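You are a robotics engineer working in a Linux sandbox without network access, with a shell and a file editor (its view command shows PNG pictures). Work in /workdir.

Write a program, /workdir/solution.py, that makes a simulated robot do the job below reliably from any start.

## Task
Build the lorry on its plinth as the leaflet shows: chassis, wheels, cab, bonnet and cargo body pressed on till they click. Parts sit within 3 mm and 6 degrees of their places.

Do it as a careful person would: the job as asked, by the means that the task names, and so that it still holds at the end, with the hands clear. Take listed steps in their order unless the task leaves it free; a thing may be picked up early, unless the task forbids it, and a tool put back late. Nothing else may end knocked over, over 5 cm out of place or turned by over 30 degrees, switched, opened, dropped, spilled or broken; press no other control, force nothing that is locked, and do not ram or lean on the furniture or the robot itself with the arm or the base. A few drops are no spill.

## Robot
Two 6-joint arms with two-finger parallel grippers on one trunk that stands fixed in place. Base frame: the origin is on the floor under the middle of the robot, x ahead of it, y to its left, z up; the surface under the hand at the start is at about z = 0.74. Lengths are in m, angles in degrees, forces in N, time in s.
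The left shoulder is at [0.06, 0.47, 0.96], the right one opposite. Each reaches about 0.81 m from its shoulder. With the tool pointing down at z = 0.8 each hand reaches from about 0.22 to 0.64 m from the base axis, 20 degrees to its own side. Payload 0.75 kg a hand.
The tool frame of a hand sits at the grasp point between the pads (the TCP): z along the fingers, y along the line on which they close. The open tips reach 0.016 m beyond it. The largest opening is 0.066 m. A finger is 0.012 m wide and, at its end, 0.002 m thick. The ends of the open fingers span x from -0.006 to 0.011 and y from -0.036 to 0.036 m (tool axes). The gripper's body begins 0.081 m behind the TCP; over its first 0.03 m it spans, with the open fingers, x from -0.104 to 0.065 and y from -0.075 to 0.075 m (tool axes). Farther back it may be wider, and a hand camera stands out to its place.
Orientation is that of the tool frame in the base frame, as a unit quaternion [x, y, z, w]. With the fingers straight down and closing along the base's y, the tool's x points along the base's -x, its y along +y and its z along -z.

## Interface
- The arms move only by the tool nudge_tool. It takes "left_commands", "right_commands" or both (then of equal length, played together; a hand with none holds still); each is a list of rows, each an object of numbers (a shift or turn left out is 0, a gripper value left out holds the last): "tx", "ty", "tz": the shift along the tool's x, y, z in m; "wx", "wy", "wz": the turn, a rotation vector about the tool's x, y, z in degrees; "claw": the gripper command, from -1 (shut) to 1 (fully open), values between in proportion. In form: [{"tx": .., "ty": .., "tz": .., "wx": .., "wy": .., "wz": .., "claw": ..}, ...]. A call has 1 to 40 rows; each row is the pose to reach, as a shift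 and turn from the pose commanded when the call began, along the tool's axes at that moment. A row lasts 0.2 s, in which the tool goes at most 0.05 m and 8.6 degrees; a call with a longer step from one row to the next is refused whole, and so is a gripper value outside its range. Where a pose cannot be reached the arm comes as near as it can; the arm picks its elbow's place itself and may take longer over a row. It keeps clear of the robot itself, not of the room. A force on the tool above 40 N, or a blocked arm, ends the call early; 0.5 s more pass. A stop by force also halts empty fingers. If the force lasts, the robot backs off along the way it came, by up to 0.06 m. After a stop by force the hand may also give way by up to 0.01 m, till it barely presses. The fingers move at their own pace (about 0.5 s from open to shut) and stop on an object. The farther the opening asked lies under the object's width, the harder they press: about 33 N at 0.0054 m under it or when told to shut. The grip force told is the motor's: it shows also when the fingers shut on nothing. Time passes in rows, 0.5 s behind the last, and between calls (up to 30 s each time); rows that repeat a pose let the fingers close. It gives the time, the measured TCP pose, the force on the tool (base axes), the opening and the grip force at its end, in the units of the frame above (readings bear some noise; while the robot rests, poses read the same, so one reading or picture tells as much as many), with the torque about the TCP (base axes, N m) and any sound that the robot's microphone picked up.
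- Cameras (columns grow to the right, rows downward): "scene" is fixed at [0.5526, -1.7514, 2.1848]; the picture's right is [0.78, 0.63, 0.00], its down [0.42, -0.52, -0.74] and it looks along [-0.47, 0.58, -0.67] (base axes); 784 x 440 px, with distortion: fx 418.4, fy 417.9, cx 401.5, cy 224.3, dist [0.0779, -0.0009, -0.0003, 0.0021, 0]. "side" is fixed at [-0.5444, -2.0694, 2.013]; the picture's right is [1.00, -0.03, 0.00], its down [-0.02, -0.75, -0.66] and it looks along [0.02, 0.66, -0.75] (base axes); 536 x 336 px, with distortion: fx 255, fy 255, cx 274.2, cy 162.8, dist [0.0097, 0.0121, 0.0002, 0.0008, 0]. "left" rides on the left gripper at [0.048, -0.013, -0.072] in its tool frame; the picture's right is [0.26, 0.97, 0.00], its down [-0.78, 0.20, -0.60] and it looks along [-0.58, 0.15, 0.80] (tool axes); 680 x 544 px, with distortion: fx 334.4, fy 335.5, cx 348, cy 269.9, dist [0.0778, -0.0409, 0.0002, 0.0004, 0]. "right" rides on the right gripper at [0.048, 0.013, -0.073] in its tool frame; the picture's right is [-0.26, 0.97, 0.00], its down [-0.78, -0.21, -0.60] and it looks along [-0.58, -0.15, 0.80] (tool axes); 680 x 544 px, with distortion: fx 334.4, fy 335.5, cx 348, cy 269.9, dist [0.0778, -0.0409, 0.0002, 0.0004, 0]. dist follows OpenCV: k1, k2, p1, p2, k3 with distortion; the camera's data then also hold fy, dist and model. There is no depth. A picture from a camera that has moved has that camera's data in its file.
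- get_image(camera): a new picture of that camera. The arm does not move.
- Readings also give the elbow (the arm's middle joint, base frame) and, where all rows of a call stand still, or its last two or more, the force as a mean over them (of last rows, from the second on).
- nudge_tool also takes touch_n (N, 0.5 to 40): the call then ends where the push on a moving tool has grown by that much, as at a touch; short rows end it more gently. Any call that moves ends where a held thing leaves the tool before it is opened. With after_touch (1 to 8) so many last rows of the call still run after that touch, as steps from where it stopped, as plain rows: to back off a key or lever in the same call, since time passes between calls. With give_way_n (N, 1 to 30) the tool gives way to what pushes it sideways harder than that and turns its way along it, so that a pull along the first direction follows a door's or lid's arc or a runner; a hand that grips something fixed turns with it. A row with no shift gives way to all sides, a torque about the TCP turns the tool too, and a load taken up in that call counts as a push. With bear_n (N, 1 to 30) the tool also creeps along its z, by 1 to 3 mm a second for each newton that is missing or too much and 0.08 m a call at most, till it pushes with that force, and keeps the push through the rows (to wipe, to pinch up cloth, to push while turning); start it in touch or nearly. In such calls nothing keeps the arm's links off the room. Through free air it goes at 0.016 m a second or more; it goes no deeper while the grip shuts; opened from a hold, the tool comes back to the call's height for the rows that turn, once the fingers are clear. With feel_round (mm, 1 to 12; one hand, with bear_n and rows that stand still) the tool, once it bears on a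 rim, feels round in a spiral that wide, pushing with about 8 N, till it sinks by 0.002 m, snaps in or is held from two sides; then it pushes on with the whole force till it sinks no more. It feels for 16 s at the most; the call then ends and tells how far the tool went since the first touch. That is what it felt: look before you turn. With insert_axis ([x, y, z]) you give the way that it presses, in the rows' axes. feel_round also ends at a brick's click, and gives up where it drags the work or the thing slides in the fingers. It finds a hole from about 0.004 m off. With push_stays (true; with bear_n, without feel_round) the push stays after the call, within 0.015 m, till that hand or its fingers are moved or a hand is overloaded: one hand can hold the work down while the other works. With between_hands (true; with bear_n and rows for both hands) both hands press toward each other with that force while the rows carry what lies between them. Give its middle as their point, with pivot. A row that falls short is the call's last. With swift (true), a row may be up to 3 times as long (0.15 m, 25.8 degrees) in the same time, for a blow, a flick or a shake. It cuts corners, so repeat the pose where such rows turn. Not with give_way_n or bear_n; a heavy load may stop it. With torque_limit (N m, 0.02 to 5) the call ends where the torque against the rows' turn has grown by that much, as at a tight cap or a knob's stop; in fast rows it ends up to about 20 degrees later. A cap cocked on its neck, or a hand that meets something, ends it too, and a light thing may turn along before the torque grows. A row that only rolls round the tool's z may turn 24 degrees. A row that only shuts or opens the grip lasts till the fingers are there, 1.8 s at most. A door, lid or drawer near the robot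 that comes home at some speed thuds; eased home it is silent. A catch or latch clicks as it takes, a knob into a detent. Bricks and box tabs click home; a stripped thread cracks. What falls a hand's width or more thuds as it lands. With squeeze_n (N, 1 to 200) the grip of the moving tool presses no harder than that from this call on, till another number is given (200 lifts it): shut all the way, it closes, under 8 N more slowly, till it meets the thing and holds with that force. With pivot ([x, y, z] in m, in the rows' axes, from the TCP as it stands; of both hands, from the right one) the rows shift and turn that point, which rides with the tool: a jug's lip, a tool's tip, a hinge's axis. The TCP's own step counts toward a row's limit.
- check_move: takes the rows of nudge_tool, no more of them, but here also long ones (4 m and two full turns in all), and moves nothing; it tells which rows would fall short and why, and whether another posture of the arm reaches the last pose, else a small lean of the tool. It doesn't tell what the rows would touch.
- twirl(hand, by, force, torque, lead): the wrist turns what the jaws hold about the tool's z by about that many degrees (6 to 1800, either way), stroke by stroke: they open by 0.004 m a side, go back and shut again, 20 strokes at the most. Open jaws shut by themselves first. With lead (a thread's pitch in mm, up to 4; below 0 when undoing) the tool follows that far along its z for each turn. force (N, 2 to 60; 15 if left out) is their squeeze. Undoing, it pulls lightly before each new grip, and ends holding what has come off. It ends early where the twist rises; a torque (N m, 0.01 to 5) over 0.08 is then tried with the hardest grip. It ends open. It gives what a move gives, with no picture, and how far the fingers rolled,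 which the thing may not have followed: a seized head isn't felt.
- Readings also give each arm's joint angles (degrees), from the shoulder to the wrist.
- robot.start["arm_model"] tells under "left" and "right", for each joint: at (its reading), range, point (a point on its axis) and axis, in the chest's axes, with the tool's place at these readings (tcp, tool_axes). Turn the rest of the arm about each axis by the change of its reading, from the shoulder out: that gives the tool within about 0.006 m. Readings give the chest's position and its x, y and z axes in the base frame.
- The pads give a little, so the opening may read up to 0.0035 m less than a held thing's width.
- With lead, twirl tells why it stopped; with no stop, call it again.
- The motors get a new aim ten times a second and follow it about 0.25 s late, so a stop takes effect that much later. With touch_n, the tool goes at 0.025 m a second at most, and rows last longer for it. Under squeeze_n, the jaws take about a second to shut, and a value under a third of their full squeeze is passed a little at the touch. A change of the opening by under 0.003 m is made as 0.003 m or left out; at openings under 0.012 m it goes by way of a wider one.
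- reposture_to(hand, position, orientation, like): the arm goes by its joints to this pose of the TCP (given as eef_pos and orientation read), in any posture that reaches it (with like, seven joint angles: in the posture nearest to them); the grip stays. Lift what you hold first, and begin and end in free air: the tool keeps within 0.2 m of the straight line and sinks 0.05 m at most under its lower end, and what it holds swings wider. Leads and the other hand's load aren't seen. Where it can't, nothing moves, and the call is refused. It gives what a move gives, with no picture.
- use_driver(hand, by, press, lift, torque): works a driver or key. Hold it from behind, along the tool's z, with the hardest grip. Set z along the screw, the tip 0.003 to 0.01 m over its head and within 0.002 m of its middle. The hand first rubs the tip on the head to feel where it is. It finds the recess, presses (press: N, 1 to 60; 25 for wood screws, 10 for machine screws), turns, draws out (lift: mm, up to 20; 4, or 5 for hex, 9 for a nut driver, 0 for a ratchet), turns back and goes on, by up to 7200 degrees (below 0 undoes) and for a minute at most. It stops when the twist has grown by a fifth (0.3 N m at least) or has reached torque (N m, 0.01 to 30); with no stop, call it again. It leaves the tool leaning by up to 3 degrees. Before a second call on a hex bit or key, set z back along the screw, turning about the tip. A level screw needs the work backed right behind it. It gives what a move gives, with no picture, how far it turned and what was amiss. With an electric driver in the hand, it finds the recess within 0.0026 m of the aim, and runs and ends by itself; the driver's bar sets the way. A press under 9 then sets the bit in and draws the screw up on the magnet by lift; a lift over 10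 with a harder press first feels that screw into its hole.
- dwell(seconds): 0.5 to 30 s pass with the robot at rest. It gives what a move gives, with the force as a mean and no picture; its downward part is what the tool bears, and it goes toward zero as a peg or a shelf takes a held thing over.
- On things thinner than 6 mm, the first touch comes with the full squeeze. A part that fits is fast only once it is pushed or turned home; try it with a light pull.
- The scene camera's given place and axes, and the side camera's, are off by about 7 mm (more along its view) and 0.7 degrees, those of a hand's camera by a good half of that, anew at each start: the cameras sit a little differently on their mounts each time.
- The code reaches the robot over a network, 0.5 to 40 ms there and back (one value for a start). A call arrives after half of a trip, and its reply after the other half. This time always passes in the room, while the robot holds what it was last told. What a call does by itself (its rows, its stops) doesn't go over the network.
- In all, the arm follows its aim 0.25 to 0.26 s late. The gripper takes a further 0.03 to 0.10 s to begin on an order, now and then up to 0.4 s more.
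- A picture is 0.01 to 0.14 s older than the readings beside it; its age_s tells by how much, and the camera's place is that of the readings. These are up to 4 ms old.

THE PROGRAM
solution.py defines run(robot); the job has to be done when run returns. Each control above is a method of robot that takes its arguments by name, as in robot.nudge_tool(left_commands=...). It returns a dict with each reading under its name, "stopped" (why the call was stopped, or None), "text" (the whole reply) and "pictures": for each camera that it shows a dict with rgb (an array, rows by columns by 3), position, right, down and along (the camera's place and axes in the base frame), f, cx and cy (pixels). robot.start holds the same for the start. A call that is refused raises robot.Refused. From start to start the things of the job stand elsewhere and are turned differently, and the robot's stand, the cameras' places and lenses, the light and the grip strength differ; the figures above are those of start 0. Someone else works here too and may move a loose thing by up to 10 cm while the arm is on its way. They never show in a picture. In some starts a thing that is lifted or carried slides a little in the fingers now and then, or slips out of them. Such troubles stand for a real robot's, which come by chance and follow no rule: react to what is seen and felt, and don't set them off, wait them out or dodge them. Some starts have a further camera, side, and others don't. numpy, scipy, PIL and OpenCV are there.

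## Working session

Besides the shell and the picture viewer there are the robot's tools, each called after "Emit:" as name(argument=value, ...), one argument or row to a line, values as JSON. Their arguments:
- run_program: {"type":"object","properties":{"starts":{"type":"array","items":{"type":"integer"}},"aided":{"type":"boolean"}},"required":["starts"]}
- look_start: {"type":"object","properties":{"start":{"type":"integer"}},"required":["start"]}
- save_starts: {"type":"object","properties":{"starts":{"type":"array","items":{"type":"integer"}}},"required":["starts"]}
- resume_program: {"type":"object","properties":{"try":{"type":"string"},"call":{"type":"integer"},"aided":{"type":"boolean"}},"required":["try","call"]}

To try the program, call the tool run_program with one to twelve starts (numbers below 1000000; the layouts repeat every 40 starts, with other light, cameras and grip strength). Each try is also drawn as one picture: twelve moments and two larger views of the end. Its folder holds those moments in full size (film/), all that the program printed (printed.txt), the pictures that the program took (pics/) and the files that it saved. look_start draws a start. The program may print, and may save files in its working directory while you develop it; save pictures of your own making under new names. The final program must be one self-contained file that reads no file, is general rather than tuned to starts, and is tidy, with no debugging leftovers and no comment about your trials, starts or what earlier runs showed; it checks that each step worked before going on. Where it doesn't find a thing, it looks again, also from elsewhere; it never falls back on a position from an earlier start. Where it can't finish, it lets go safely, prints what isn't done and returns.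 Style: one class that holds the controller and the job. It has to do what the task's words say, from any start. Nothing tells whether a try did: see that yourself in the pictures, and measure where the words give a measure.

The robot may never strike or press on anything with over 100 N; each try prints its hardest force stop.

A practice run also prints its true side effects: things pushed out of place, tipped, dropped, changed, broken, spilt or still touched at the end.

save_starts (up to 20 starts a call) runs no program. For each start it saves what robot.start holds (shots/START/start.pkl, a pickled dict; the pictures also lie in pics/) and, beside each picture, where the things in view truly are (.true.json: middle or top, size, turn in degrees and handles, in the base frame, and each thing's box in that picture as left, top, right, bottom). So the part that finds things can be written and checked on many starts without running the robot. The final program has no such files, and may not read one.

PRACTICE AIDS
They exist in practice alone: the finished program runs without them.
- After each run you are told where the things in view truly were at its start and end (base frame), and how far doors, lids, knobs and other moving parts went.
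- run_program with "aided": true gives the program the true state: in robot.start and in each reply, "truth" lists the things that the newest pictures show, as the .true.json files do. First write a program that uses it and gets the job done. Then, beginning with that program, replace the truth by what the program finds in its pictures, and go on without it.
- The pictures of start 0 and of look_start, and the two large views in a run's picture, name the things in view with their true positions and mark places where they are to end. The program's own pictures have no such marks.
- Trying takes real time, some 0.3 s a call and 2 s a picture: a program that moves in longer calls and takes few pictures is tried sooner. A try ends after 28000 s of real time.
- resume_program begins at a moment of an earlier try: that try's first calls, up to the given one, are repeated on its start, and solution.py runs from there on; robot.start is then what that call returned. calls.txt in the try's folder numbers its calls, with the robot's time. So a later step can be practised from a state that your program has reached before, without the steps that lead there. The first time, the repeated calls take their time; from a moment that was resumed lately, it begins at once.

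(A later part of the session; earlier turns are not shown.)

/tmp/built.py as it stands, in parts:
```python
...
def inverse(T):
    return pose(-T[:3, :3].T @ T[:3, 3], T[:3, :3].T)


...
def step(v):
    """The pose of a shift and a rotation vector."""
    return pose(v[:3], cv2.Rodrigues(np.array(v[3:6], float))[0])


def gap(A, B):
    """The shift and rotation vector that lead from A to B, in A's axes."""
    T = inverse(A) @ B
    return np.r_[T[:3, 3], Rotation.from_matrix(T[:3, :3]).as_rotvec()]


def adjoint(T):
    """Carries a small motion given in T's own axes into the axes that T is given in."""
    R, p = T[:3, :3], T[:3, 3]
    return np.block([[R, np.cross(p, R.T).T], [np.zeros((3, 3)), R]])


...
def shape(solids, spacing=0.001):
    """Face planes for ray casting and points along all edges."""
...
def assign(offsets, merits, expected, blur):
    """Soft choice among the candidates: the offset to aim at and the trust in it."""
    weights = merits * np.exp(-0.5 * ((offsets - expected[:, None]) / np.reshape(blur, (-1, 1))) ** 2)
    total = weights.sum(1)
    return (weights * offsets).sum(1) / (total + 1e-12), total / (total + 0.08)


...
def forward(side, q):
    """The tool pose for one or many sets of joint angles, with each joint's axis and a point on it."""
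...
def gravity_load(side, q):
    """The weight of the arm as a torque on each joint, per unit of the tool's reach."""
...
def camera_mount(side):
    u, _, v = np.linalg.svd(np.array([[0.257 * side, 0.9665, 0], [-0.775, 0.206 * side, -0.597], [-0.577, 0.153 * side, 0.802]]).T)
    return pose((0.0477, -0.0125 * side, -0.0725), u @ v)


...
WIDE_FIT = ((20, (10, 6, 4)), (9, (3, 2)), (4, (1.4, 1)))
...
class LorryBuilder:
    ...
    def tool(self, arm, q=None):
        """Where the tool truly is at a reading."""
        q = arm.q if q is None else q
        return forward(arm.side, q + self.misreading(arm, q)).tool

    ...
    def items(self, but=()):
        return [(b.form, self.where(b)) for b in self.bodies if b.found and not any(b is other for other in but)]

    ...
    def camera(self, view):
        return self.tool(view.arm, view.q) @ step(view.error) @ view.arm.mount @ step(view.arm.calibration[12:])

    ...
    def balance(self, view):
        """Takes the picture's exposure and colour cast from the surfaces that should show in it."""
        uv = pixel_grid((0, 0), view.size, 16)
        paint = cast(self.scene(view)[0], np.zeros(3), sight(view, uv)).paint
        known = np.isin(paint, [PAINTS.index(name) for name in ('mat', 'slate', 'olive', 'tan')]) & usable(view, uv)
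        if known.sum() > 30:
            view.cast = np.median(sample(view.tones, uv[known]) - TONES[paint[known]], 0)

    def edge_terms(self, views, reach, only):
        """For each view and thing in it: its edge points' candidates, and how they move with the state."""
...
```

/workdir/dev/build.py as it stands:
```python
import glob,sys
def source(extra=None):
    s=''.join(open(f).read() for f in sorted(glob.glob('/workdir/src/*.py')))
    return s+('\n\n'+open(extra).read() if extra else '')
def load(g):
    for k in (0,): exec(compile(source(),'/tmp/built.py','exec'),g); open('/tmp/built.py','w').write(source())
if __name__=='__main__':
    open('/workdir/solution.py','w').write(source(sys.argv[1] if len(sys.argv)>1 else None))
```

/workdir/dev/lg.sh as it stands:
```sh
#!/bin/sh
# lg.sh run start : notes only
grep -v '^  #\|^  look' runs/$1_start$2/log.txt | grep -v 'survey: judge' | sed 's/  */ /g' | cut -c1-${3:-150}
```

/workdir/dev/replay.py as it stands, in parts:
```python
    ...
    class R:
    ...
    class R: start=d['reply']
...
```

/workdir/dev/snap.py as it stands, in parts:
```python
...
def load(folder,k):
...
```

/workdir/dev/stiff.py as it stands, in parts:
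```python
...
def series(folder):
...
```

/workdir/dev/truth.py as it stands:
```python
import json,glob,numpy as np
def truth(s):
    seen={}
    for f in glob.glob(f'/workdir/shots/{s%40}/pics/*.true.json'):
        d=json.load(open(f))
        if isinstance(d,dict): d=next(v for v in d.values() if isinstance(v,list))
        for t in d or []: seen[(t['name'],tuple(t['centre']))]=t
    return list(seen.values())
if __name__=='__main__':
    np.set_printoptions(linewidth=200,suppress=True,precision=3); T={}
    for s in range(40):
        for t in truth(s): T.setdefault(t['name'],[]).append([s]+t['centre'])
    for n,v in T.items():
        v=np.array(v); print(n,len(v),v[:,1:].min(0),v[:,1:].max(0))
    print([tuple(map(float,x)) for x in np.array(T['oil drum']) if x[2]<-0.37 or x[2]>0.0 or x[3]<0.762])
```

```bash
cd /workdir && for s in 11 17 28; do echo == $s; dev/lg.sh 013 $s 110 | grep -v '^ at\|judge' | head -62; done
```

```text
== 11
 92 survey: shove right mat [-60. 0.4 0. ] [0. 0. 0.]
 196 survey: shoved [ 0.4 -2.3 0. ] [ 0. -0. -0.9]
 196 0 chassis: plan left 1.3 regrasp False [-11.9 -0. 27.7] [176.5 0. 35.1]
 230 0 chassis: before [ 0. 0.1 10.5] [ 0.2 -0. -0.2]
 234 0 chassis: down [-0.3 -0.9 1.2] [ 0.1 0.4 -0.2]
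 247 0 chassis: result [0. 0. 0.4] score 0.68 click True 
 247 1 wheel: plan left 0.8 regrasp False [ 9.7 -0. 7.9] [-149.7 -0. 100. ]
 288 1 wheel: before [ 0. 0.4 16.1] [-0.1 -0.2 0.2]
 290 1 wheel: caught [-1.9 -0. 12.8] [-0.1 0.4 0.4]
 293 1 wheel: felt [-2. -0.1 1. ] [ 0.5 1. -0.3]
 293 1 wheel: down [-2.5 -0.2 1.6] [ 0.5 -0.2 -0.2]
 337 1 wheel: result [0. 0. 0.8] score 0.59 click True 
 337 2 wheel: plan left 1.5 regrasp False [10.7 -0. 6.6] [-142.8 -0. 109.6]
 379 2 wheel: before [-0.5 -0.7 14.9] [-0.1 -0.1 0.2]
 382 2 wheel: caught [-1.5 -0.9 12.8] [0.1 0.5 0.4]
 387 2 wheel: felt [-1.7 0.7 -1.6] [0.5 1.3 0.1]
 387 2 wheel: down [-2.1 0. -1.5] [0.4 1.2 0.3]
 456 2 wheel: result [0. 0. 1.6] score 0.56 click True 
 456 3 wheel: plan right 1.7 regrasp False [-8.6 0. 9.1] [ 0. 120. 0.]
 502 3 wheel: before [ 0.4 0.5 16.1] [-0. 0. 0.1]
 504 3 wheel: caught [ 1.2 3.1 15.5] [ 0.4 -0.4 0. ]
 508 3 wheel: felt [-2.1 4.8 8.8] [ 0.6 -0.2 0.8]
 510 3 wheel: caught [-10.5 5.1 6.3] [-0.1 0.3 0.8]
 513 3 wheel: felt [-25.8 6.5 -2.7] [-0. 1.3 1.8]
 513 3 wheel: down [-25.7 6.7 -2.1] [0.2 1.4 1.9]
 618 3 wheel: result [ 0. -0. 4.7] score 0.24 click False 
 618 3 wheel: SETBACK Setback('the wheel is not seated') 
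 690 3 wheel: plan right 9.1 regrasp True [-10.2 0. -7.3] [ 0. 37.5 0. ]
 727 3 wheel: SETBACK Setback('no clear way') 
 746 3 wheel: before [-2.8 -0.1 -0.1] [ 0.1 -0.1 -0.4]
 749 3 wheel: down [-0.5 -1.3 -0.3] [ 0.1 0.3 -0.3]
 760 3 wheel: plan right 1.7 regrasp False [ 8.6 -0. 9.1] [-155.9 -0. 90. ]
 797 3 wheel: before [-0. -0.3 15.9] [0.1 0.2 0.5]
 801 3 wheel: caught [-1.2 -2.8 14.7] [-0.1 0.7 0.1]
 806 3 wheel: felt [ 2.7 -2.4 5.3] [-0.5 0.3 0.7]
 808 3 wheel: down [10.2 -2. 2.4] [-0.3 2.6 0.9]
 917 3 wheel: result [ 0. -0. 4.9] score 0.25 click False 
 917 3 wheel: SETBACK Setback('the wheel is not seated') 
 996 3 wheel: plan left 8.2 regrasp True [10.2 -0. -7.3] [-57.9 -0. 170.4]
 1058 3 wheel: before [ 2.4 -1.9 0.6] [ 0.2 0.1 -0.1]
 1061 3 wheel: down [0.5 0.9 1.8] [ 0. -0.7 -0.3]
 1087 3 wheel: plan left 1.8 regrasp False [-12. 0. 3.6] [ 0. 90. 0.]
 1130 3 wheel: before [ 0. 1.2 16.3] [-0.1 0.1 0.2]
 1134 3 wheel: caught [-1.3 -2.1 7. ] [ 0.3 -0.5 0. ]
 1148 3 wheel: felt [-3. -3.8 1.5] [ 1. -2.1 0.3]
 1148 3 wheel: down [-2.8 -3.9 1.5] [ 1.2 -2.5 0.4]
 1148 3 wheel: SETBACK Setback('no way to press') 
 1174 3 wheel: before [-2.3 -0.4 0.3] [-0.2 -0.1 -0.2]
 1176 3 wheel: down [-0.6 -0.3 1.8] [-0.1 -0.3 -0.2]
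 1185 3 wheel: plan left 1.8 regrasp False [12. -0. 3.6] [-127.3 -0. 127.3]
 1219 3 wheel: before [ 0. -0.5 15.9] [ 0.1 -0.1 -0.3]
 1224 3 wheel: down [-0.4 0.6 2. ] [ 0. -0.1 -0.7]
 1224 3 wheel: SETBACK Setback('no way to press') 
 1224 end: shove right mat [60. 2.7 -0.4] [ 0. -0. 0.8]
 1224 end: SETBACK Setback('no clear way') 
 1229 end: SETBACK Setback('no clear way') 
 1255 end: before [ 3.2 -0.1 1.2] [-0. 0.2 -0.2]
 1258 end: down [0.7 1. 1.3] [ 0.1 0.1 -0.2]
 1266 end: shove right mat [60. 2.7 -0.4] [ 0. -0. 0.8]
 1338 end: shoved [ 1.6 1.3 -0. ] [-0. -0. 0.9]
== 17
 84 0 chassis: plan left 0.9 regrasp False [-10.6 -0. 28.7] [178.5 0. 23.5]
 129 0 chassis: before [ 0.1 0. 10.1] [-0.1 -0.1 -0.2]
 131 0 chassis: caught [ 0.6 -1.3 9.6] [-0.3 -0.1 -0.1]
 139 0 chassis: felt [-0.8 0. 1.9] [-0.8 -1.2 -0.1]
 139 0 chassis: down [-1.5 -0.2 1.9] [-0.9 0.2 -0. ]
 151 0 chassis: result [0. 0. 0.4] score 0.72 click True 
 151 1 wheel: plan left 0.8 regrasp False [-10.7 0. 6.6] [ 0. 105. 0.]
 192 1 wheel: before [ 0.1 -0.4 16.3] [-0. -0.3 -0.2]
 198 1 wheel: down [1.2 0.4 2.9] [-0. -0.1 -0.2]
 250 1 wheel: result [0. 0. 0.] score 0.58 click True 
 250 2 wheel: plan left 0.9 regrasp False [10.7 -0. 6.6] [-142.8 -0. 109.6]
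 287 2 wheel: before [-0.9 -1. 16.1] [-0.1 0.2 0.3]
 292 2 wheel: down [-0.8 -0.8 3.2] [-0.3 0.3 0.1]
 340 2 wheel: result [0. 0. 0.2] score 0.59 click True 
 340 3 wheel: plan right 1.0 regrasp False [-10.7 0. 6.6] [ 0. 105. 0.]
 380 3 wheel: before [ 0.3 0.4 15.8] [-0.1 0. 0.3]
 386 3 wheel: down [-0.1 -1.2 3.1] [-0.2 -0.4 -0.4]
 434 3 wheel: result [0. 0. 0.5] score 0.61 click True 
 434 4 wheel: plan right 1.2 regrasp False [ 9.7 -0. 7.9] [-149.7 -0. 100. ]
 475 4 wheel: before [-0.3 0.5 15.7] [ 0.2 -0.1 0.1]
 477 4 wheel: caught [-1.5 -0.6 12.8] [-0. 0.6 -0.1]
 482 4 wheel: felt [ 2.9 -2. 0.4] [0.1 1. 0.1]
 482 4 wheel: down [ 2.1 -1.6 1.2] [ 0.1 -0.2 0. ]
 528 4 wheel: result [0. 0. 0.6] score 0.64 click True 
 528 5 radiator: plan left 0.5 regrasp False [ 0. -6.6 40.7] [-119.3 -119.3 -15.7]
 574 5 radiator: before [-0.2 -0.8 8.7] [-0.1 -0.2 -0. ]
 578 5 radiator: caught [-0.7 1.3 3. ] [0.4 0.2 0.1]
 586 5 radiator: felt [ 1.9 0.9 -5.2] [1.4 1. 0.2]
 586 5 radiator: down [ 2.1 0.4 -4.6] [0.3 1. 0.6]
 589 5 radiator: result [0. 0. 0.4] score 0.71 click False 
 589 6 engine: plan left 0.7 regrasp False [ 3.6 0. 27. ] [ 0. 180. 0.]
 636 6 engine: before [-0.1 0.2 11.1] [0. 0.1 0.1]
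 640 6 engine: caught [-0.4 -0.7 5.1] [-0.2 -0. 0.1]
 647 6 engine: felt [-0.9 -0.1 -2.3] [-1.7 -2. 0.2]
 647 6 engine: down [-0.5 -0. -1.7] [-1.5 -2.7 0.1]
 652 6 engine: result [0. 0. 2.9] score 0.53 click False 
 652 7 cab: plan left 0.7 regrasp False [-0. 6.6 45.7] [ 119.3 -119.3 15.7]
 696 7 cab: before [-1.2 1. 7.4] [ 0.2 0.1 -0. ]
 699 7 cab: caught [0. 0. 7.8] [-0.1 -0.1 0.1]
 706 7 cab: felt [-1.4 1.1 1. ] [-1.8 -1.6 0.1]
 706 7 cab: down [-1.2 0.3 1.6] [-3. -1.9 0. ]
 760 7 cab: result [0. 0. 0.6] score 0.65 click True 
 760 8 bonnet: plan left 0.4 regrasp False [-1.1 -0. 46.4] [179.6 0. 11.8]
 802 8 bonnet: before [-0.8 0.5 53.4] [ 0.1 0.1 -0.2]
 816 8 bonnet: down [-0.6 -0.4 1.5] [-0.1 -0.7 -0.2]
 829 8 bonnet: result [ 0. -0. 2.3] score 0.56 click True 
 829 9 steering: plan left 2.3 regrasp False [-5.1 -0. 46.9] [179.6 0. 11.8]
 879 9 steering: before [ 0.9 -0.1 15.4] [-0. -0.3 0. ]
 883 9 steering: caught [4.6 0.6 9.9] [-0.5 -0.6 0.2]
 896 9 steering: felt [-5.5 -0.9 -2.7] [-0. -0.9 0.4]
 896 9 steering: down [-5.7 -1. -2.6] [ 0. -1. 0.4]
 933 9 steering: result [ 0. -0. 1.2] score 0.27 click False 
 933 9 steering: SETBACK Setback('the steering is not seated') 
 1088 9 steering: SETBACK Setback('the steering is nowhere to be seen') 
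 1231 9 steering: SETBACK Setback('the steering is nowhere to be seen') 
 1373 9 steering: SETBACK Setback('the steering is nowhere to be seen') 
 1510 9 steering: SETBACK Setback('the steering is nowhere to be seen') 
 1649 9 steering: SETBACK Setback('the steering is nowhere to be seen') 
== 28
 90 0 chassis: plan left 0.3 regrasp False [-0.4 0. 30. ] [ 0. 180. 0.]
 147 0 chassis: before [-0.3 -0.4 11.6] [-0.1 0.1 0.2]
 150 0 chassis: caught [-0.7 -0.6 7.8] [-0.2 -0. -0.1]
 160 0 chassis: felt [-0.6 -0.4 2.3] [-1.3 -1. -0.1]
 162 0 chassis: caught [ 1.9 -3.3 12.3] [-0.7 -0.5 0.1]
 180 0 chassis: felt [ 9.2 -3.5 8.9] [-1.8 -1.9 -0. ]
 183 0 chassis: caught [ 6.6 -4.2 8.9] [-1.8 -1.7 0.2]
 183 0 chassis: down [ 6.1 -4.1 9.7] [-1.3 -0.2 0.2]
 198 0 chassis: before [-0. -0.2 9.1] [-0.3 -0.3 0.1]
 200 0 chassis: caught [-0.5 -1.2 8.4] [-0.5 -0.3 -0. ]
 204 0 chassis: felt [-0.4 -0.9 1.6] [-0.8 -1.6 0. ]
 204 0 chassis: down [-0.4 -0.7 1.6] [-0.6 -1. 0. ]
 216 0 chassis: result [0. 0. 0.4] score 0.63 click True 
 216 1 wheel: plan left 1.5 regrasp False [12. -0. 3.6] [-127.3 -0. 127.3]
 261 1 wheel: before [-0. -1.3 17.8] [-0.1 0.5 0.4]
 264 1 wheel: caught [-0.6 0.6 12.3] [-0.2 0.3 0.3]
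 278 1 wheel: felt [-0.9 -1. -2. ] [ 1. 1. -0.1]
 278 1 wheel: down [-0.8 -1. -1.7] [1. 0.7 0.1]
 345 1 wheel: result [ 0. -0. 1.5] score 0.46 click True 
 345 1 wheel: SETBACK Setback('the wheel is not seated') 
 359 1 wheel: plan left 0.5 regrasp False [-12. 0. 3.6] [ 0. 90. 0.]
 396 1 wheel: before [ 0.8 -0.7 16.9] [ 0.1 -0.2 0.2]
 400 1 wheel: caught [ 0.9 0. 10.6] [-0.2 -1. 0.7]
 403 1 wheel: felt [ 0.7 1.1 -2.1] [-0.4 -0.6 0.3]
 403 1 wheel: down [ 0.9 1.1 -1.7] [-0.2 -1.4 0.3]
 470 1 wheel: result [ 0. -0. 2.2] score 0.54 click True 
 470 1 wheel: SETBACK Setback('the wheel is not seated') 
 483 1 wheel: plan left 0.7 regrasp False [-12.4 -0. -2. ] [135.3 0. 118.7]
 523 1 wheel: before [ 1. -0.1 17.4] [-0. -0.4 0. ]
 526 1 wheel: caught [ 2.1 -0.8 16.5] [-0.2 -1.1 0.5]
 533 1 wheel: felt [1.6 1.4 9.6] [-0.8 -1. -0.5]
 534 1 wheel: caught [-3. 1.1 7.1] [ 0.1 -0.6 0.5]
 540 1 wheel: felt [-6.3 1. 1.1] [ 0.2 -0.1 -0.1]
 540 1 wheel: down [-6. 0.9 1. ] [0.3 1.4 0.3]
 635 1 wheel: result [ 0. -0. 4.8] score 0.21 click False 
 635 1 wheel: SETBACK Setback('the wheel is not seated') 
 694 1 wheel: plan left 55.0 regrasp True [ 0.4 -0. -12.5] [ 23.5 0. 178.5]
 736 1 wheel: before [-0.1 0.1 -2.3] [ 0. -0.1 -0.2]
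 739 1 wheel: down [-0.3 -0.4 0. ] [-0.1 -0. 0.1]
 744 1 wheel: plan left 5.7 regrasp True [ 5.9 0. -11. ] [ 0. -45. 0.]
 792 1 wheel: before [ 2.5 -0.6 -0. ] [-0.1 -0.1 -0.4]
 795 1 wheel: down [-0.2 0.2 -0.4] [ 0.1 0. -0.4]
 798 1 wheel: plan left 0.4 regrasp False [12.4 0. -2. ] [ -0. -97.5 -0. ]
 834 1 wheel: before [ 0.2 -0.2 15.7] [-0.2 -0.1 0.1]
 839 1 wheel: down [0.4 0.2 4.2] [0.3 1.3 0.1]
 933 1 wheel: result [ 0. -0. 6.2] score 0.21 click False 
 933 1 wheel: SETBACK Setback('the wheel is not seated') 
```

```bash
cd /workdir && cat dev/stiff.py dev/snap.py; grep -n -A28 '^ *223 2 wheel: plan' runs/013_start13/log.txt | cut -c1-170 | tail -22;  grep -n -A12 '^ *256 2 wheel: before' runs/013_start13/log.txt | cut -c1-330
```

```text
"""regress joint stiffness from logged calls"""
from replay import *
def series(folder):
    calls=pickle.load(open(f'/workdir/runs/{folder}/calls.pkl','rb')); cmd={}; out=[]; clean={}
    for n,name,k,r in calls:
        for h,side in (('left',1),('right',-1)):
            T=pose(r[h+'_eef_pos'],Rotation.from_quat(r[h+'_orientation']).as_matrix())
            if name=='reposture_to' and k['hand']==h: cmd[h]=pose(k['position'],Rotation.from_quat(k['orientation']).as_matrix()); clean[h]=True
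            elif h+'_commands' in k:
                row=k[h+'_commands'][-1]; v=np.array([row[a] for a in('tx','ty','tz','wx','wy','wz')])*([1]*3+[np.pi/180]*3)
                cmd[h]=cmd[h]@step(v)
                if 'bear_n' in k: clean[h]=False
                if 'now the measured' in r['text']: cmd[h]=T; clean[h]=True
            else: continue
            q=joints_for(side,T); ch=forward(side,q)
            J=np.c_[np.cross(ch.axes,ch.tool[:3,3]-ch.points),ch.axes]
            w=np.r_[r.get(h+'_mean force',r[h+'_force']),r[h+'_ft_torque']]
            out.append(Record(n=n,side=side,q=q,cmd=cmd[h],T=T,J=J,w=w,tau=J@w,clean=clean[h],d=q-joints_for(side,cmd[h]),k=k,g=gravity_load(side,q)))
    return out
if __name__=='__main__':
    for f in sys.argv[1:]:
        S=series(f)
        dirty=[s for s in S if not s.clean and 'bear_n' not in s.k]
        if dirty:
            free=[s for s in dirty if np.linalg.norm(s.w[:3])<3]
            E=np.median([s.T[:3,3]-s.cmd[:3,3] for s in free],0)-np.median([s.T[:3,3]-s.cmd[:3,3] for s in S if s.clean and s.n>35],0); print('E',E*1e3)
            for s in dirty: s.d=s.q-joints_for(s.side,pose(E)@s.cmd)
        for s in S:
            if s.n>44 and 'bear_n' not in s.k: print(s.n,s.d,s.tau,s.w)
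"""offline: load a logged view (vNNN.pkl) with the state that the program had before it"""
from replay import *
_B={}
def load(folder,k):
    f=open(f'/workdir/runs/{folder}/views.pkl','rb')
    for _ in range(k): name,pic,snap,tag=pickle.load(f)
    files=sorted((p for p in glob.glob(f'/workdir/runs/{folder}/pics/*.png') if '/000_' not in p),key=lambda p:int(os.path.basename(p).split('_')[0]))
    pic['rgb']=cv2.imread(files[k-1])[...,::-1].copy()
    class R:
        start=snap['reply']
        def get_image(s,camera): return {'pictures':{camera:pic}}
    if 'b' not in _B: _B['b']=LorryBuilder(R())
    b=_B['b']; b.robot=R(); b.read(R.start); b.bodies=[]; b.covariance=np.eye(36)
    for a in b.arms: a.held=None
    for kind,T,found,parent in snap['bodies']:
        x=b.add_body(kind); x.T,x.found=T.copy(),found; x.fitted=parent=='plinth'; x.sure=found
        x.parent=None if parent is None else b.bodies[2] if parent=='plinth' else getattr(b,parent)
        if parent in('left','right'): x.parent.held=x
    b.mats,b.plinth,b.parts=b.bodies[:2],b.bodies[2] if len(b.bodies)>2 else None,b.bodies[3:]
    b.covariance=np.float64(snap['cov']); b.covariance=np.diag(b.covariance) if b.covariance.ndim==1 else b.covariance
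    for a,c in zip(b.arms,snap['cal']): a.calibration=c.copy()
    b.table,b.leaflet=((form,pose((b.mats[0].T[0,3],0,TABLE))) for form,_ in (b.table,b.leaflet))
    arm=getattr(b,name)
    return b,arm,b.look(arm),tag
140-  look 35 tool moved [-0.  -0.1 -0.2] left:0.63/432 whee:0.56/385 bonn:0.46/114 seat:0.45/291
141-  #124 nudge_ l n2 [0. 0. 0.] F[-0.6  0.8  0. ] w52.0 g33 head pan, tilt: [6.2, 51.4]
142-  #125 nudge_ l n5 [  8.4   8.4 -27.6] F[ 1.1 -0.2  0.1] w52.0 g33 head pan, tilt: [6.2, 51.4]
143-  #126 nudge_ l n24 [ 327.3 -112.5   89.6] F[-1.2  1.  -0.8] w52.0 g33 head pan, tilt: [6.2, 51.4]
144-  look 36 tool moved [0.4 0.2 0.2] left:0.70/189 plin:0.71/112 chas:0.35/187 whee:0.58/420
145-  #128 nudge_ l n4 [11.7 -0.2  3.2] F[-1.6  1.3 -0.6] w52.0 g33 head pan, tilt: [6.2, 51.4]
146-  #129 nudge_ l n3 [ 0.2 -0.1 -0.1] F[ 3.  -1.3 -0.8] w52.0 g33 head pan, tilt: [6.2, 51.4]
147-  #130 nudge_ l n3 [-0.1  0.1 -0. ] F[-2.1  1.2 -0.3] w52.0 g33 head pan, tilt: [6.2, 51.4]
148-  #131 nudge_ l n3 [ 0. -0. -0.] F[ 2.2 -1.  -0.3] w52.0 g33 head pan, tilt: [6.2, 51.4]
149-  look 37 tool moved [0.2 0.1 0. ] left:0.70/206 plin:0.85/47 chas:0.39/332 whee:0.57/408
150-  #133 nudge_ l n3 [-0.2 -0.1 -0.1] F[ 4.  -1.6  0.2] w52.0 g33 head pan, tilt: [6.2, 51.4]
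151-  #134 nudge_ l n3 [-0.1 -0.   0. ] F[ 1.5 -1.3  0. ] w52.0 g33 head pan, tilt: [6.2, 51.4]
152-  #135 nudge_ l n3 [-0.1 -0.  -0. ] F[ 0.2  0.6 -0.9] w52.0 g33 head pan, tilt: [6.2, 51.4]
153-  #136 nudge_ l n3 [ 0.  0. -0.] F[ 2.7 -2.1 -0.1] w52.0 g33 head pan, tilt: [6.2, 51.4]
154-  look 38 tool moved [ 0.2  0.  -0. ] left:0.72/206 plin:0.85/50 chas:0.45/319 whee:0.59/412
155-  256 2 wheel: before [-0.1  0.4 15.8] [-0. -0. -0.]
156-  #138 nudge_ l n4 [5.9 0.1 1.9] F[-2.6  4.2 -1.9] w52.0 g33 head pan, tilt: [6.2, 51.4]
157-  258 2 wheel: caught [-1.9  0.5 14.9] [0.4 0.5 0.3]
158-  #139 nudge_ l n2 [0. 0. 0.] F[ 2.6 -0.6 -0.1] w52.0 g33 {'bear_n': 6, 'insert_axis': [0.9662, 0.0051, 0.2579], 'feel_round': 3}the left tool went since the first to
159-  267 2 wheel: felt [1.8 8.1 8.9] [ 0.7  0.5 -0.8]
160-  #140 nudge_ l n5 [ 13.7  -1.7 -11.7] F[-0.3  2.9 -1.6] w52.0 g33 head pan, tilt: [6.2, 51.4]
161-  270 2 wheel: caught [1.8 6.6 8.8] [ 0.4  0.2 -0.3]
155:  256 2 wheel: before [-0.1  0.4 15.8] [-0. -0. -0.]
156-  #138 nudge_ l n4 [5.9 0.1 1.9] F[-2.6  4.2 -1.9] w52.0 g33 head pan, tilt: [6.2, 51.4]
157-  258 2 wheel: caught [-1.9  0.5 14.9] [0.4 0.5 0.3]
158-  #139 nudge_ l n2 [0. 0. 0.] F[ 2.6 -0.6 -0.1] w52.0 g33 {'bear_n': 6, 'insert_axis': [0.9662, 0.0051, 0.2579], 'feel_round': 3}the left tool went since the first touch: [0.0028, -0.0051, 0.0001] | head pan, tilt: [6.2, 51.4] | stopped in row 2 (left hand): it sank and bears again, or is held from two sides; the commanded p
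159-  267 2 wheel: felt [1.8 8.1 8.9] [ 0.7  0.5 -0.8]
160-  #140 nudge_ l n5 [ 13.7  -1.7 -11.7] F[-0.3  2.9 -1.6] w52.0 g33 head pan, tilt: [6.2, 51.4]
161-  270 2 wheel: caught [1.8 6.6 8.8] [ 0.4  0.2 -0.3]
162-  #141 nudge_ l n2 [0. 0. 0.] F[ 0.6 -1.2  0.2] w52.0 g34 {'bear_n': 6, 'insert_axis': [0.9645, 0.0051, 0.2639], 'feel_round': 3}the left tool went since the first touch: [0.0019, -0.0052, 0.0067] | head pan, tilt: [6.2, 51.4] | stopped in row 2 (left hand): it sank and bears again, or is held from two sides; the commanded p
163-  272 2 wheel: felt [15.2 15.5 -0. ] [ 0.3  0.  -1.5]
164-  look 39 tool moved [0.2 0.2 0.1] left:0.73/244 plin:0.04/45 chas:0.23/410 whee:0.53/415
165-  272 2 wheel: down [15.1 15.3 -0.2] [ 0.4  1.4 -1.4]
166-  #143 nudge_ r n2 [0. 0. 0.] F[ 0.3 -0.3  0.4] w0.0 g26 head pan, tilt: [6.2, 51.4]
167-  #144 nudge_ r n24 [-168.   458.8  229.5] F[ 0.  -0.7 -0.7] w0.0 g26 head pan, tilt: [6.2, 51.4]
```

```bash
cd /workdir && cat > dev/ov.py <<'EOF'
import sys, cv2, numpy as np
# ov.py folder k1 k2 ... -> /tmp/ov.png
f=sys.argv[1]; ims=[cv2.imread(f'/workdir/runs/{f}/ov{int(k):03d}.jpg') for k in sys.argv[2:]]
while len(ims)%2 and len(ims)>1: ims.append(ims[0]*0)
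cv2.imwrite('/tmp/ov.png', np.vstack([np.hstack(ims[i:i+2]) for i in range(0,len(ims),2)]))
EOF
sed -n 95,135p runs/013_start13/log.txt | sed 's/head pan.*//' | cut -c1-150; python3 dev/ov.py 013_start13 26 32 37 39
```

```text
  #82 nudge_ l n3 [-0.1  0.1  0.1] F[-1.  -0.3 -0.7] w50.4 g33 
  #83 nudge_ l n3 [ 0.1 -0.  -0.1] F[ 1.2 -1.4 -0.6] w50.4 g33 
  #84 nudge_ l n3 [ 0. -0. -0.] F[-1.7  1.1 -1.3] w50.4 g33 
  look 27 tool moved [-0.   0.1  0.2] left:0.76/194 plin:0.81/51 chas:0.55/404 whee:0.57/443 engi:0.63/106 bonn:0.44/41
  169 1 wheel: before [ 0.8  0.6 16.6] [-0.1 -0.1 -0.1]
  #86 nudge_ l n4 [ 6.7 -0.2  0.6] F[-0.8  1.  -1. ] w50.4 g33 
  #87 nudge_ l n4 [6.4 0.1 0.9] F[ 0.7  0.6 -0.5] w50.4 g33 
  #88 nudge_ l n3 [1.  0.  0.1] F[-1.1  2.  -1.6] w50.4 g33 
  look 28 tool moved [ 0.1 -0.1 -0.3] left:0.75/186 chas:0.51/393 whee:0.54/424 engi:0.70/71
  174 1 wheel: down [0.1 0.  3.4] [-0.1 -0.  -0.2]
  #90 nudge_ r n2 [0. 0. 0.] F[-0.6  0.4  0.5] w0.0 g26 
  #91 nudge_ r n22 [-84.2 461.1 222.9] F[-2.1 -1.2  0.2] w0.0 g26 
  look 29 tool moved [ 0.3 -0.7  0.2] plin:0.51/232 chas:0.55/548 whee:0.55/203 radi:0.56/41 carg:0.74/119
  #93 nudge_ r n5 [ 10.3 -10.8  26.6] F[ 0.4 -0.2 -0.3] w0.0 g26 
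  #94 nudge_ r n3 [-0.2  0.1 -0.2] F[1.1 2.3 0.7] w0.0 g25 
  #95 nudge_ r n3 [-0.1  0.1 -0.2] F[ 2.7  2.1 -1. ] w0.0 g26 
  #96 nudge_ r n3 [-0.   0.1 -0.2] F[ 0.  -0.9 -0.6] w0.0 g26 
  look 30 tool moved [0.1 0.1 0.4] plin:0.39/189 chas:0.44/305 whee:0.44/169 carg:0.77/124
  #98 nudge_ r n3 [ 1.  -1.6  3. ] F[-1.   0.   3.5] w0.0 g25 
  #99 nudge_ r n3 [20.6 -7.4 16.7] F[ 2.2  1.3 13. ] w0.0 g25 
  #100 nudge_ r n3 [ 3.3 -4.5  2.5] F[ 1.9  3.7 14.8] w0.0 g25 
  #101 nudge_ r n3 [ 4.6 -0.8  5.2] F[ 2.8  3.9 17.4] w0.0 g26 
  #102 nudge_ r n3 [ 3.1 -1.8  3.6] F[ 1.6  2.5 19.1] w0.0 g26 
  #103 nudge_ l n3 [15.4  5.9 -9.9] F[-3.7 11.4 -6.5] w50.4 g32 
  #104 nudge_ l n3 [ 1.   5.6 14.1] F[-1.5 18.  -2. ] w50.4 g33 
  #105 nudge_ l n3 [2.1 3.2 4.6] F[-2.6 20.6  1.3] w50.4 g34 
  #106 nudge_ l n3 [ 8.9  6.2 -4.6] F[-0.3 24.5 -4.5] w50.4 g32 
  #107 nudge_ l n3 [1.2 2.7 9.3] F[ 4.4 24.8  4.4] w50.4 g33 
  #108 nudge_ l n3 [-28.6 -22.2 -14.2] F[-1.5  1.2  1.6] w50.4 g33 
  look 31 tool moved [ 0.  -0.  -0.2] left:0.74/184 chas:0.51/406 whee:0.54/422 engi:0.68/73
  #110 nudge_ l n2 [0. 0. 0.] F[-0.3  0.  -0.4] w63.4 g0 
  #111 nudge_ l n6 [  0.5   1.5 -45.1] F[ 1.9 -1.4 -0.6] w63.4 g0 
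  look 32 tool moved [-0.2 -0.  -0. ] left:0.77/214 plin:0.84/117 chas:0.57/428 whee:0.61/358 radi:0.68/122 engi:0.55/166 bonn:0.60/339
  #113 nudge_ r n3 [-29.   14.2 -29.5] F[-0.7 -0.3  3.6] w0.0 g26 
  #114 nudge_ r n3 [-1.8  1.9 -4.5] F[ 0.3  1.3 -1.2] w0.0 g25 
  #115 nudge_ r n5 [ -7.1  10.5 -22.8] F[ 3.   2.4 -0.7] w0.0 g26 
  #116 nudge_ r n22 [ 300.1  -84.1 -414.7] F[ 0.7 -0.2 -0.6] w0.0 g26 
  223 1 wheel: result [0.  0.  0.6] score 0.61 click True 
  223 2 wheel: plan left 0.8 regrasp False [10.7 -0.   6.6] [-142.8   -0.   109.6]
  #117 nudge_ l n2 [0. 0. 0.] F[-1.3  1.1 -0.5] w63.4 g0 
  #118 nudge_ l n21 [-370.2  -68.1  -63.7] F[ 0.8 -0.1 -0.6] w63.4 g0 
```

View /tmp/ov.png

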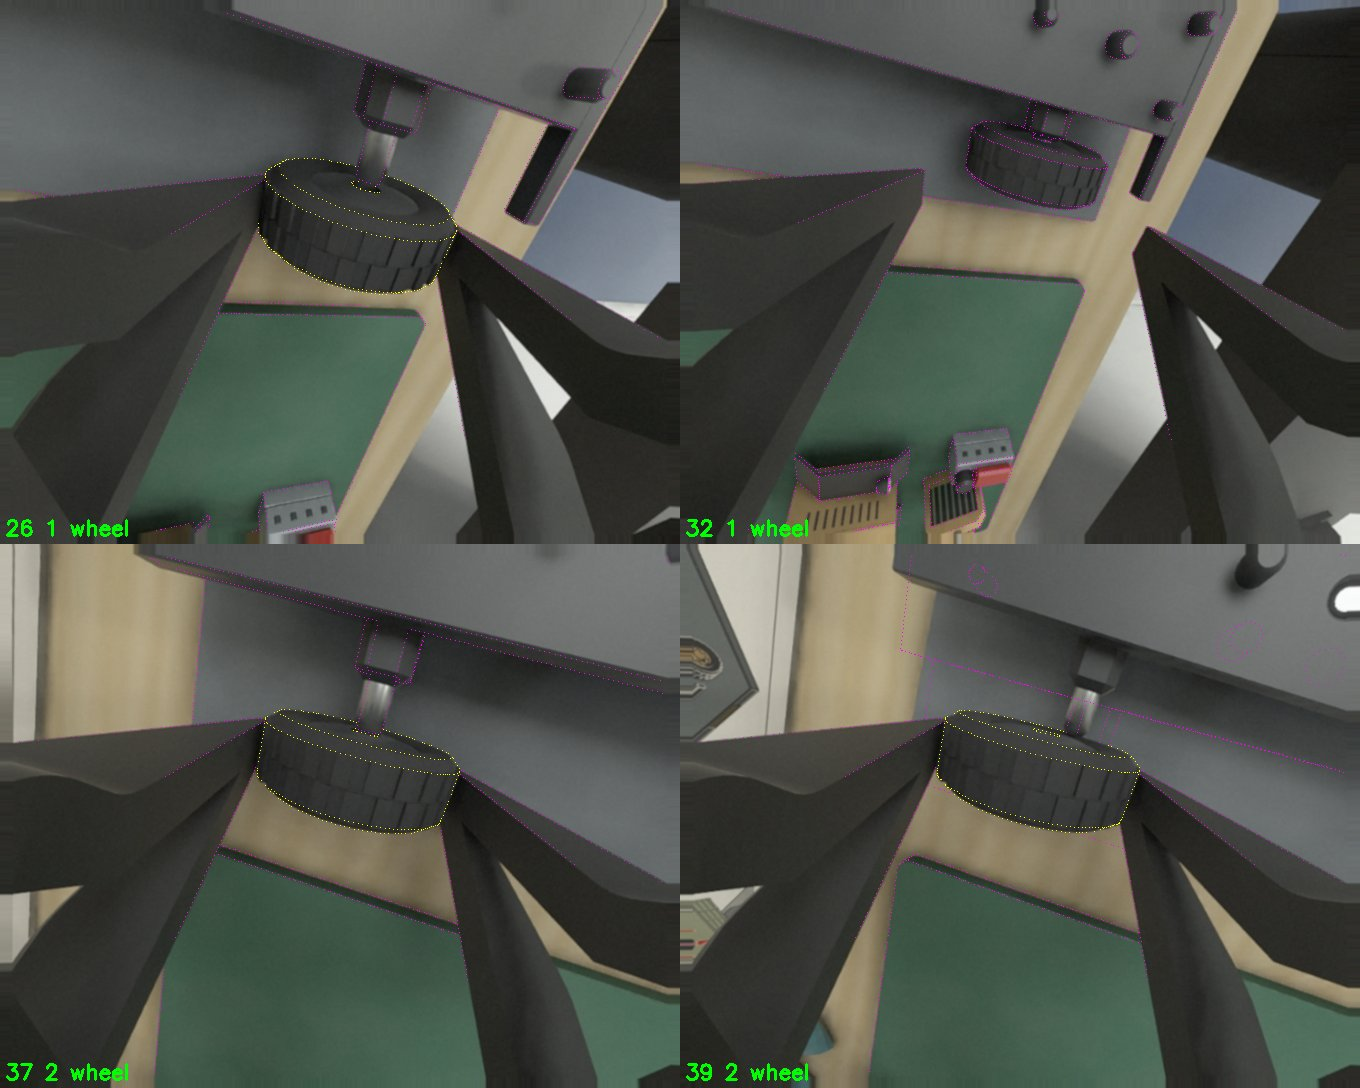

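```bash
cd /workdir && cat dev/replay.py | head -20; cat > dev/resid.py <<'EOF'
"""per-view true camera pose against static landmarks -> /tmp/resid_<folder>.pkl"""
from snap import *
import stiff, replay
def views(folder):
    f=open(f'/workdir/runs/{folder}/views.pkl','rb'); out=[]
    while True:
        try: out.append(pickle.load(f))
        except EOFError: return out
def work(folder,ref,ks):
    V=views(folder); S=stiff.series(folder); R=V[ref-1][2]; rows=[]
    for k in ks:
        b,arm,view,tag=load(folder,k)
        nxt=V[min(k,len(V)-1)][2]
        if len(b.bodies)<4: continue
        for a,c in zip(b.arms,nxt['cal']): a.calibration=c.copy()
        for x,(kind,T,found,parent) in zip(b.bodies,nxt['bodies']):
            if (x.parent is None)==(parent is None) and found: x.T=T.copy()
        for x,(kind,T,found,parent) in zip(b.bodies[:3],R['bodies']): x.T=T.copy()
        static=b.bodies[:3]+[x for x in b.parts if x.parent is b.plinth and x.kind in('chassis','cab','bonnet')]
        for x in static[3:]: x.T=R['bodies'][[y is x for y in b.bodies].index(True)][1].copy() if R['bodies'][[y is x for y in b.bodies].index(True)][3]=='plinth' else x.T
        n=len(b.covariance); prior=np.diag(1/np.r_[[.003]*3,[.02]*3]**2); err=np.zeros(6)
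        for reach,blurs in WIDE_FIT:
            b.balance(view); terms=[t for t in b.edge_terms([view],reach,None) if any(t.owner is x for x in static)]; ch=np.zeros(6)
            for blur in np.repeat(blurs,3):
                M,p=prior.copy(),-prior@view.error
                for t in terms:
                    J=t.motion@t.rates[:,n:]; aim,t.trust=assign(t.offsets,t.merits,J@ch,blur)
                    w=t.trust*np.clip(t.trust.mean()*6-1.2,.02,1)/blur**2/(1+len(aim)/80); M+=(J.T*w)@J; p+=(J.T*w)@aim
                ch=np.linalg.solve(M,p)
            view.error=view.error+ch
        call=V[k-1][1]['rgb']; past=[s for s in S if s.n<call and s.side==arm.side]
        rows.append(dict(k=k,tag=tag,side=arm.side,q=view.q,cam=b.camera(view),err=view.error,info=M-prior,d=past[-1].d,clean=past[-1].clean,w=past[-1].w,tau=past[-1].tau,held=arm.held.kind if arm.held else None,
                         hist=[s.q for s in past[-6:]],cal=arm.calibration.copy(),score=np.concatenate([t.trust for t in terms]).mean() if terms else 0))
    pickle.dump(rows,open(f'/tmp/resid_{folder}.pkl','wb'))
if __name__=='__main__':
    f=sys.argv[1]; work(f,int(sys.argv[2]),range(13,int(sys.argv[3])))
EOF
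cd dev; grep -c look ../runs/013_start5/log.txt ../runs/013_start17/log.txt; grep -n 'look\|result' ../runs/013_start5/log.txt | grep -B1 '8 bonnet: result' | cut -c1-60;  grep -n 'look\|result' ../runs/013_start17/log.txt | grep -B1 '8 bonnet: result' | cut -c1-60
```

```text
"""offline: rebuild the survey state from a run's raw.pkl"""
import pickle,glob,os,sys,time
sys.path.insert(0,'/workdir/dev')
import build; build.load(globals())
from truth import truth
np.set_printoptions(precision=2,suppress=True,linewidth=200)
RUNS={int(d.split('start')[1]):d for d in sorted(glob.glob('/workdir/runs/009_start*')+glob.glob('/workdir/runs/01[0-3]_start*')) if os.path.exists(d+'/raw.pkl')}
def replay(start,folder=None):
    raw=pickle.load(open((folder or RUNS[start])+'/raw.pkl','rb'))
    class R:
        start=raw[0][2]
        def get_image(s,camera):
            c,p,r=raw.pop(0); assert c==camera; b.read(r); return {'pictures':{c:p}}
    b=LorryBuilder(R()); b.face=lambda *a,**k:None; b.park=lambda *a,**k:None
    return b,b.survey()
def overlay(b,view,scale=1,only=None,crop=None):
    items,owners=b.scene(view)
    im=cv2.resize(np.clip(view.rgb,0,255).astype(np.uint8),None,fx=scale,fy=scale,interpolation=cv2.INTER_CUBIC)
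    ch=[i for i,o in enumerate(owners) if o is not None and (only is None or any(o is x for x in only))]
    if ch:
../runs/013_start5/log.txt:120
../runs/013_start17/log.txt:162
453:  look 107 tool moved [-0.1  0.  -0.1] left:0.63/142 rig
454:  779 8 bonnet: result [0.  0.  0.7] score 0.68 click Tr
486:  look 102 tool moved [ 0.1  0.  -0.1] left:0.77/90 righ
487:  829 8 bonnet: result [ 0.  -0.   2.3] score 0.56 click
```

```bash
cd /workdir/dev; (OMP_NUM_THREADS=1 python3 resid.py 013_start5 107 130 &  OMP_NUM_THREADS=1 python3 resid.py 013_start17 102 108; wait); cat > fitcal.py <<'EOF'
from replay import *
def fit(rows,side,feats,show=False):
    """tool error (in tool axes) vs joint offsets given by feats(row)->(6,n)"""
    A=[];y=[];W=[]
    mount=camera_mount(side)
    for r in rows:
        ch=forward(side,r['q']); tw=np.c_[np.cross(ch.points,ch.axes),ch.axes].T; J=adjoint(inverse(ch.tool))@tw
        F=feats(r)
        A.append((r,F))
    n=A[0][1].shape[1]; x=np.zeros(n+6)
    for it in range(6):
        M=np.diag(np.r_[np.ones(n)/np.radians(3)**2,[1/.004**2]*3,[1/.01**2]*3]); p=-M@x; res=[]
        for r,F in A:
            ch=forward(side,r['q']+np.degrees(F@x[:n])); cam=ch.tool@mount@step(x[n:]); tw=np.c_[np.cross(ch.points,ch.axes),ch.axes].T
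            e=gap(ch.tool,r['cam']@inverse(mount@step(x[n:])))
            J=np.c_[adjoint(inverse(ch.tool))@tw@F,adjoint(mount)]
            C=np.linalg.inv(r['info']+np.eye(6))+np.diag(np.r_[[.0002]*3,[.001]*3]**2); Wt=np.linalg.inv(C); c2=e@Wt@e
            Wt=Wt/(1+c2/20); M+=J.T@Wt@J; p+=J.T@Wt@e; res.append((c2,e,np.sqrt(C.diagonal())))
        x+=np.linalg.solve(M,p)
    c=np.array([a for a,_,_ in res]); E=np.array([e for _,e,_ in res])
    if show:
        for (r,F),(c2,e,sd) in zip(A,res): print(r['k'],r['tag'],r['held'],'%.0f'%c2,e[:3]*1e3,np.degrees(e[3:]),'sd',sd[:3]*1e3,'d',r['d'])
    return np.median(c),np.mean(np.log1p(c/20))*20,np.median(np.abs(E),0)*[1e3,1e3,1e3,57,57,57],np.degrees(x[:n]),x[n:]*[1e3,1e3,1e3,57,57,57]
I=np.eye(6)
G=lambda r:gravity_load(r['side'],r['q'])
models=dict(off=lambda r:I, grav=lambda r:np.c_[I,np.diag(G(r))], lag=lambda r:np.c_[I,np.diag(r['d'])], both=lambda r:np.c_[I,np.diag(G(r)),np.diag(r['d'])],
  sign=lambda r:np.c_[I,np.diag(G(r)),np.diag(np.tanh(G(r)/.03))], sine=lambda r:np.c_[I,np.diag(G(r)),np.diag(np.sin(np.radians(r['q']))),np.diag(np.cos(np.radians(r['q'])))],
  scale=lambda r:np.c_[I,np.diag(G(r)),np.diag(np.radians(r['q']))],
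  last=lambda r:np.c_[I,np.diag(G(r)),np.diag(np.tanh((r['hist'][-1]-r['hist'][-2])/.2))])
if __name__=='__main__':
  for f in sys.argv[1:]:
    rows=pickle.load(open(f'/tmp/resid_{f}.pkl','rb'))
    for side in(1,-1):
        R=[r for r in rows if r['side']==side and r['clean'] and r['score']>.5 and np.linalg.norm(r['w'][:3])<5]; print(f,side,len(R))
        for name,m in models.items():
            a=fit(R,side,m); print('  %-6s %.1f %.1f'%(name,a[0],a[1]),a[2],a[3][6:] if side>0 else '')
EOF
python3 fitcal.py 013_start5 013_start17
```

```text
013_start5 1 90
  off    9.6 9.5 [0.29 0.35 0.23 0.1  0.08 0.08] []
  grav   6.2 7.9 [0.29 0.28 0.26 0.07 0.07 0.06] [ 0.   -0.04 -0.42 -0.35 -0.36  0.  ]
  lag    9.4 9.2 [0.29 0.36 0.24 0.1  0.08 0.08] [ 0.   -0.01  0.03 -0.1  -0.06  0.09]
  both   6.2 7.8 [0.29 0.29 0.27 0.06 0.07 0.06] [ 0.   -0.01 -0.46 -0.3  -0.32  0.    0.01 -0.01  0.   -0.03 -0.06  0.08]
  sign   5.6 7.7 [0.26 0.29 0.26 0.07 0.07 0.06] [ 0.   -0.05 -0.44 -0.25 -0.73  0.    0.    0.2  -0.08 -0.01  0.05  0.  ]
  sine   5.8 7.5 [0.26 0.26 0.23 0.08 0.07 0.06] [ 0.    0.31 -0.42  0.22 -0.29  0.   -0.01 -0.26  0.    0.25 -0.1  -0.01  0.01  0.07 -0.06 -0.07  0.03  0.  ]
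  scale  6.0 7.5 [0.26 0.27 0.23 0.08 0.08 0.06] [ 0.    0.33 -0.41 -0.15 -0.28  0.   -0.01 -0.26  0.06  0.06 -0.06  0.  ]
  last   6.1 7.8 [0.28 0.28 0.25 0.08 0.07 0.06] [ 0.   -0.05 -0.39 -0.34 -0.37  0.   -0.01 -0.   -0.   -0.01 -0.02  0.02]
013_start5 -1 20
  off    13.0 11.1 [0.38 0.22 0.41 0.07 0.11 0.19] 
  grav   8.9 8.6 [0.27 0.21 0.46 0.06 0.11 0.14] 
  lag    12.6 10.8 [0.32 0.18 0.35 0.08 0.12 0.14] 
  both   8.5 8.5 [0.29 0.2  0.48 0.06 0.12 0.14] 
  sign   8.7 8.2 [0.27 0.25 0.44 0.11 0.12 0.13] 
  sine   4.5 7.1 [0.22 0.21 0.3  0.08 0.11 0.07] 
  scale  5.4 8.2 [0.24 0.18 0.47 0.08 0.11 0.11] 
  last   8.4 8.3 [0.24 0.2  0.46 0.06 0.11 0.14] 
013_start17 1 59
  off    49.4 22.6 [0.67 0.61 0.5  0.14 0.18 0.16] []
  grav   25.1 19.5 [0.64 0.48 0.43 0.11 0.24 0.12] [ 0.   -0.33 -0.44 -1.32 -0.96  0.  ]
  lag    42.2 22.3 [0.67 0.59 0.51 0.13 0.18 0.15] [ 0.16  0.   -0.07 -0.2  -0.03  0.14]
  both   24.9 19.2 [0.67 0.46 0.38 0.12 0.24 0.1 ] [ 0.   -0.41 -0.34 -1.34 -0.94  0.    0.12  0.07 -0.03 -0.02 -0.06  0.26]
  sign   23.9 19.3 [0.58 0.47 0.42 0.11 0.26 0.14] [ 0.   -0.34 -0.47 -0.41 -0.99  0.    0.    0.39 -0.12 -0.12 -0.    0.  ]
  sine   17.0 16.5 [0.39 0.38 0.36 0.12 0.21 0.12] [ 0.   -0.28 -1.25 -1.93  0.35  0.   -0.6  -0.23  0.49 -0.26  1.    0.03 -0.76 -0.64 -0.19 -1.05 -0.31 -0.06]
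  scale  21.3 18.1 [0.38 0.39 0.45 0.11 0.23 0.14] [ 0.   -0.91  0.24 -0.32 -0.72  0.   -0.14  0.65  0.22  0.41  0.41  0.02]
  last   24.5 19.3 [0.67 0.46 0.45 0.12 0.23 0.12] [ 0.   -0.32 -0.4  -1.25 -0.92  0.   -0.02  0.02  0.01  0.02 -0.01  0.04]
013_start17 -1 11
  off    4.2 16.5 [0.22 0.27 0.27 0.19 0.13 0.09] 
  grav   3.7 15.4 [0.24 0.22 0.32 0.17 0.14 0.07] 
  lag    2.9 15.5 [0.21 0.17 0.25 0.2  0.11 0.09] 
  both   6.9 14.4 [0.15 0.23 0.39 0.17 0.14 0.08] 
  sign   3.6 15.1 [0.26 0.24 0.28 0.15 0.12 0.05] 
  sine   2.1 13.5 [0.15 0.37 0.11 0.12 0.13 0.08] 
  scale  2.4 13.7 [0.18 0.38 0.09 0.12 0.14 0.07] 
  last   3.7 13.6 [0.28 0.11 0.39 0.19 0.1  0.1 ] 
```

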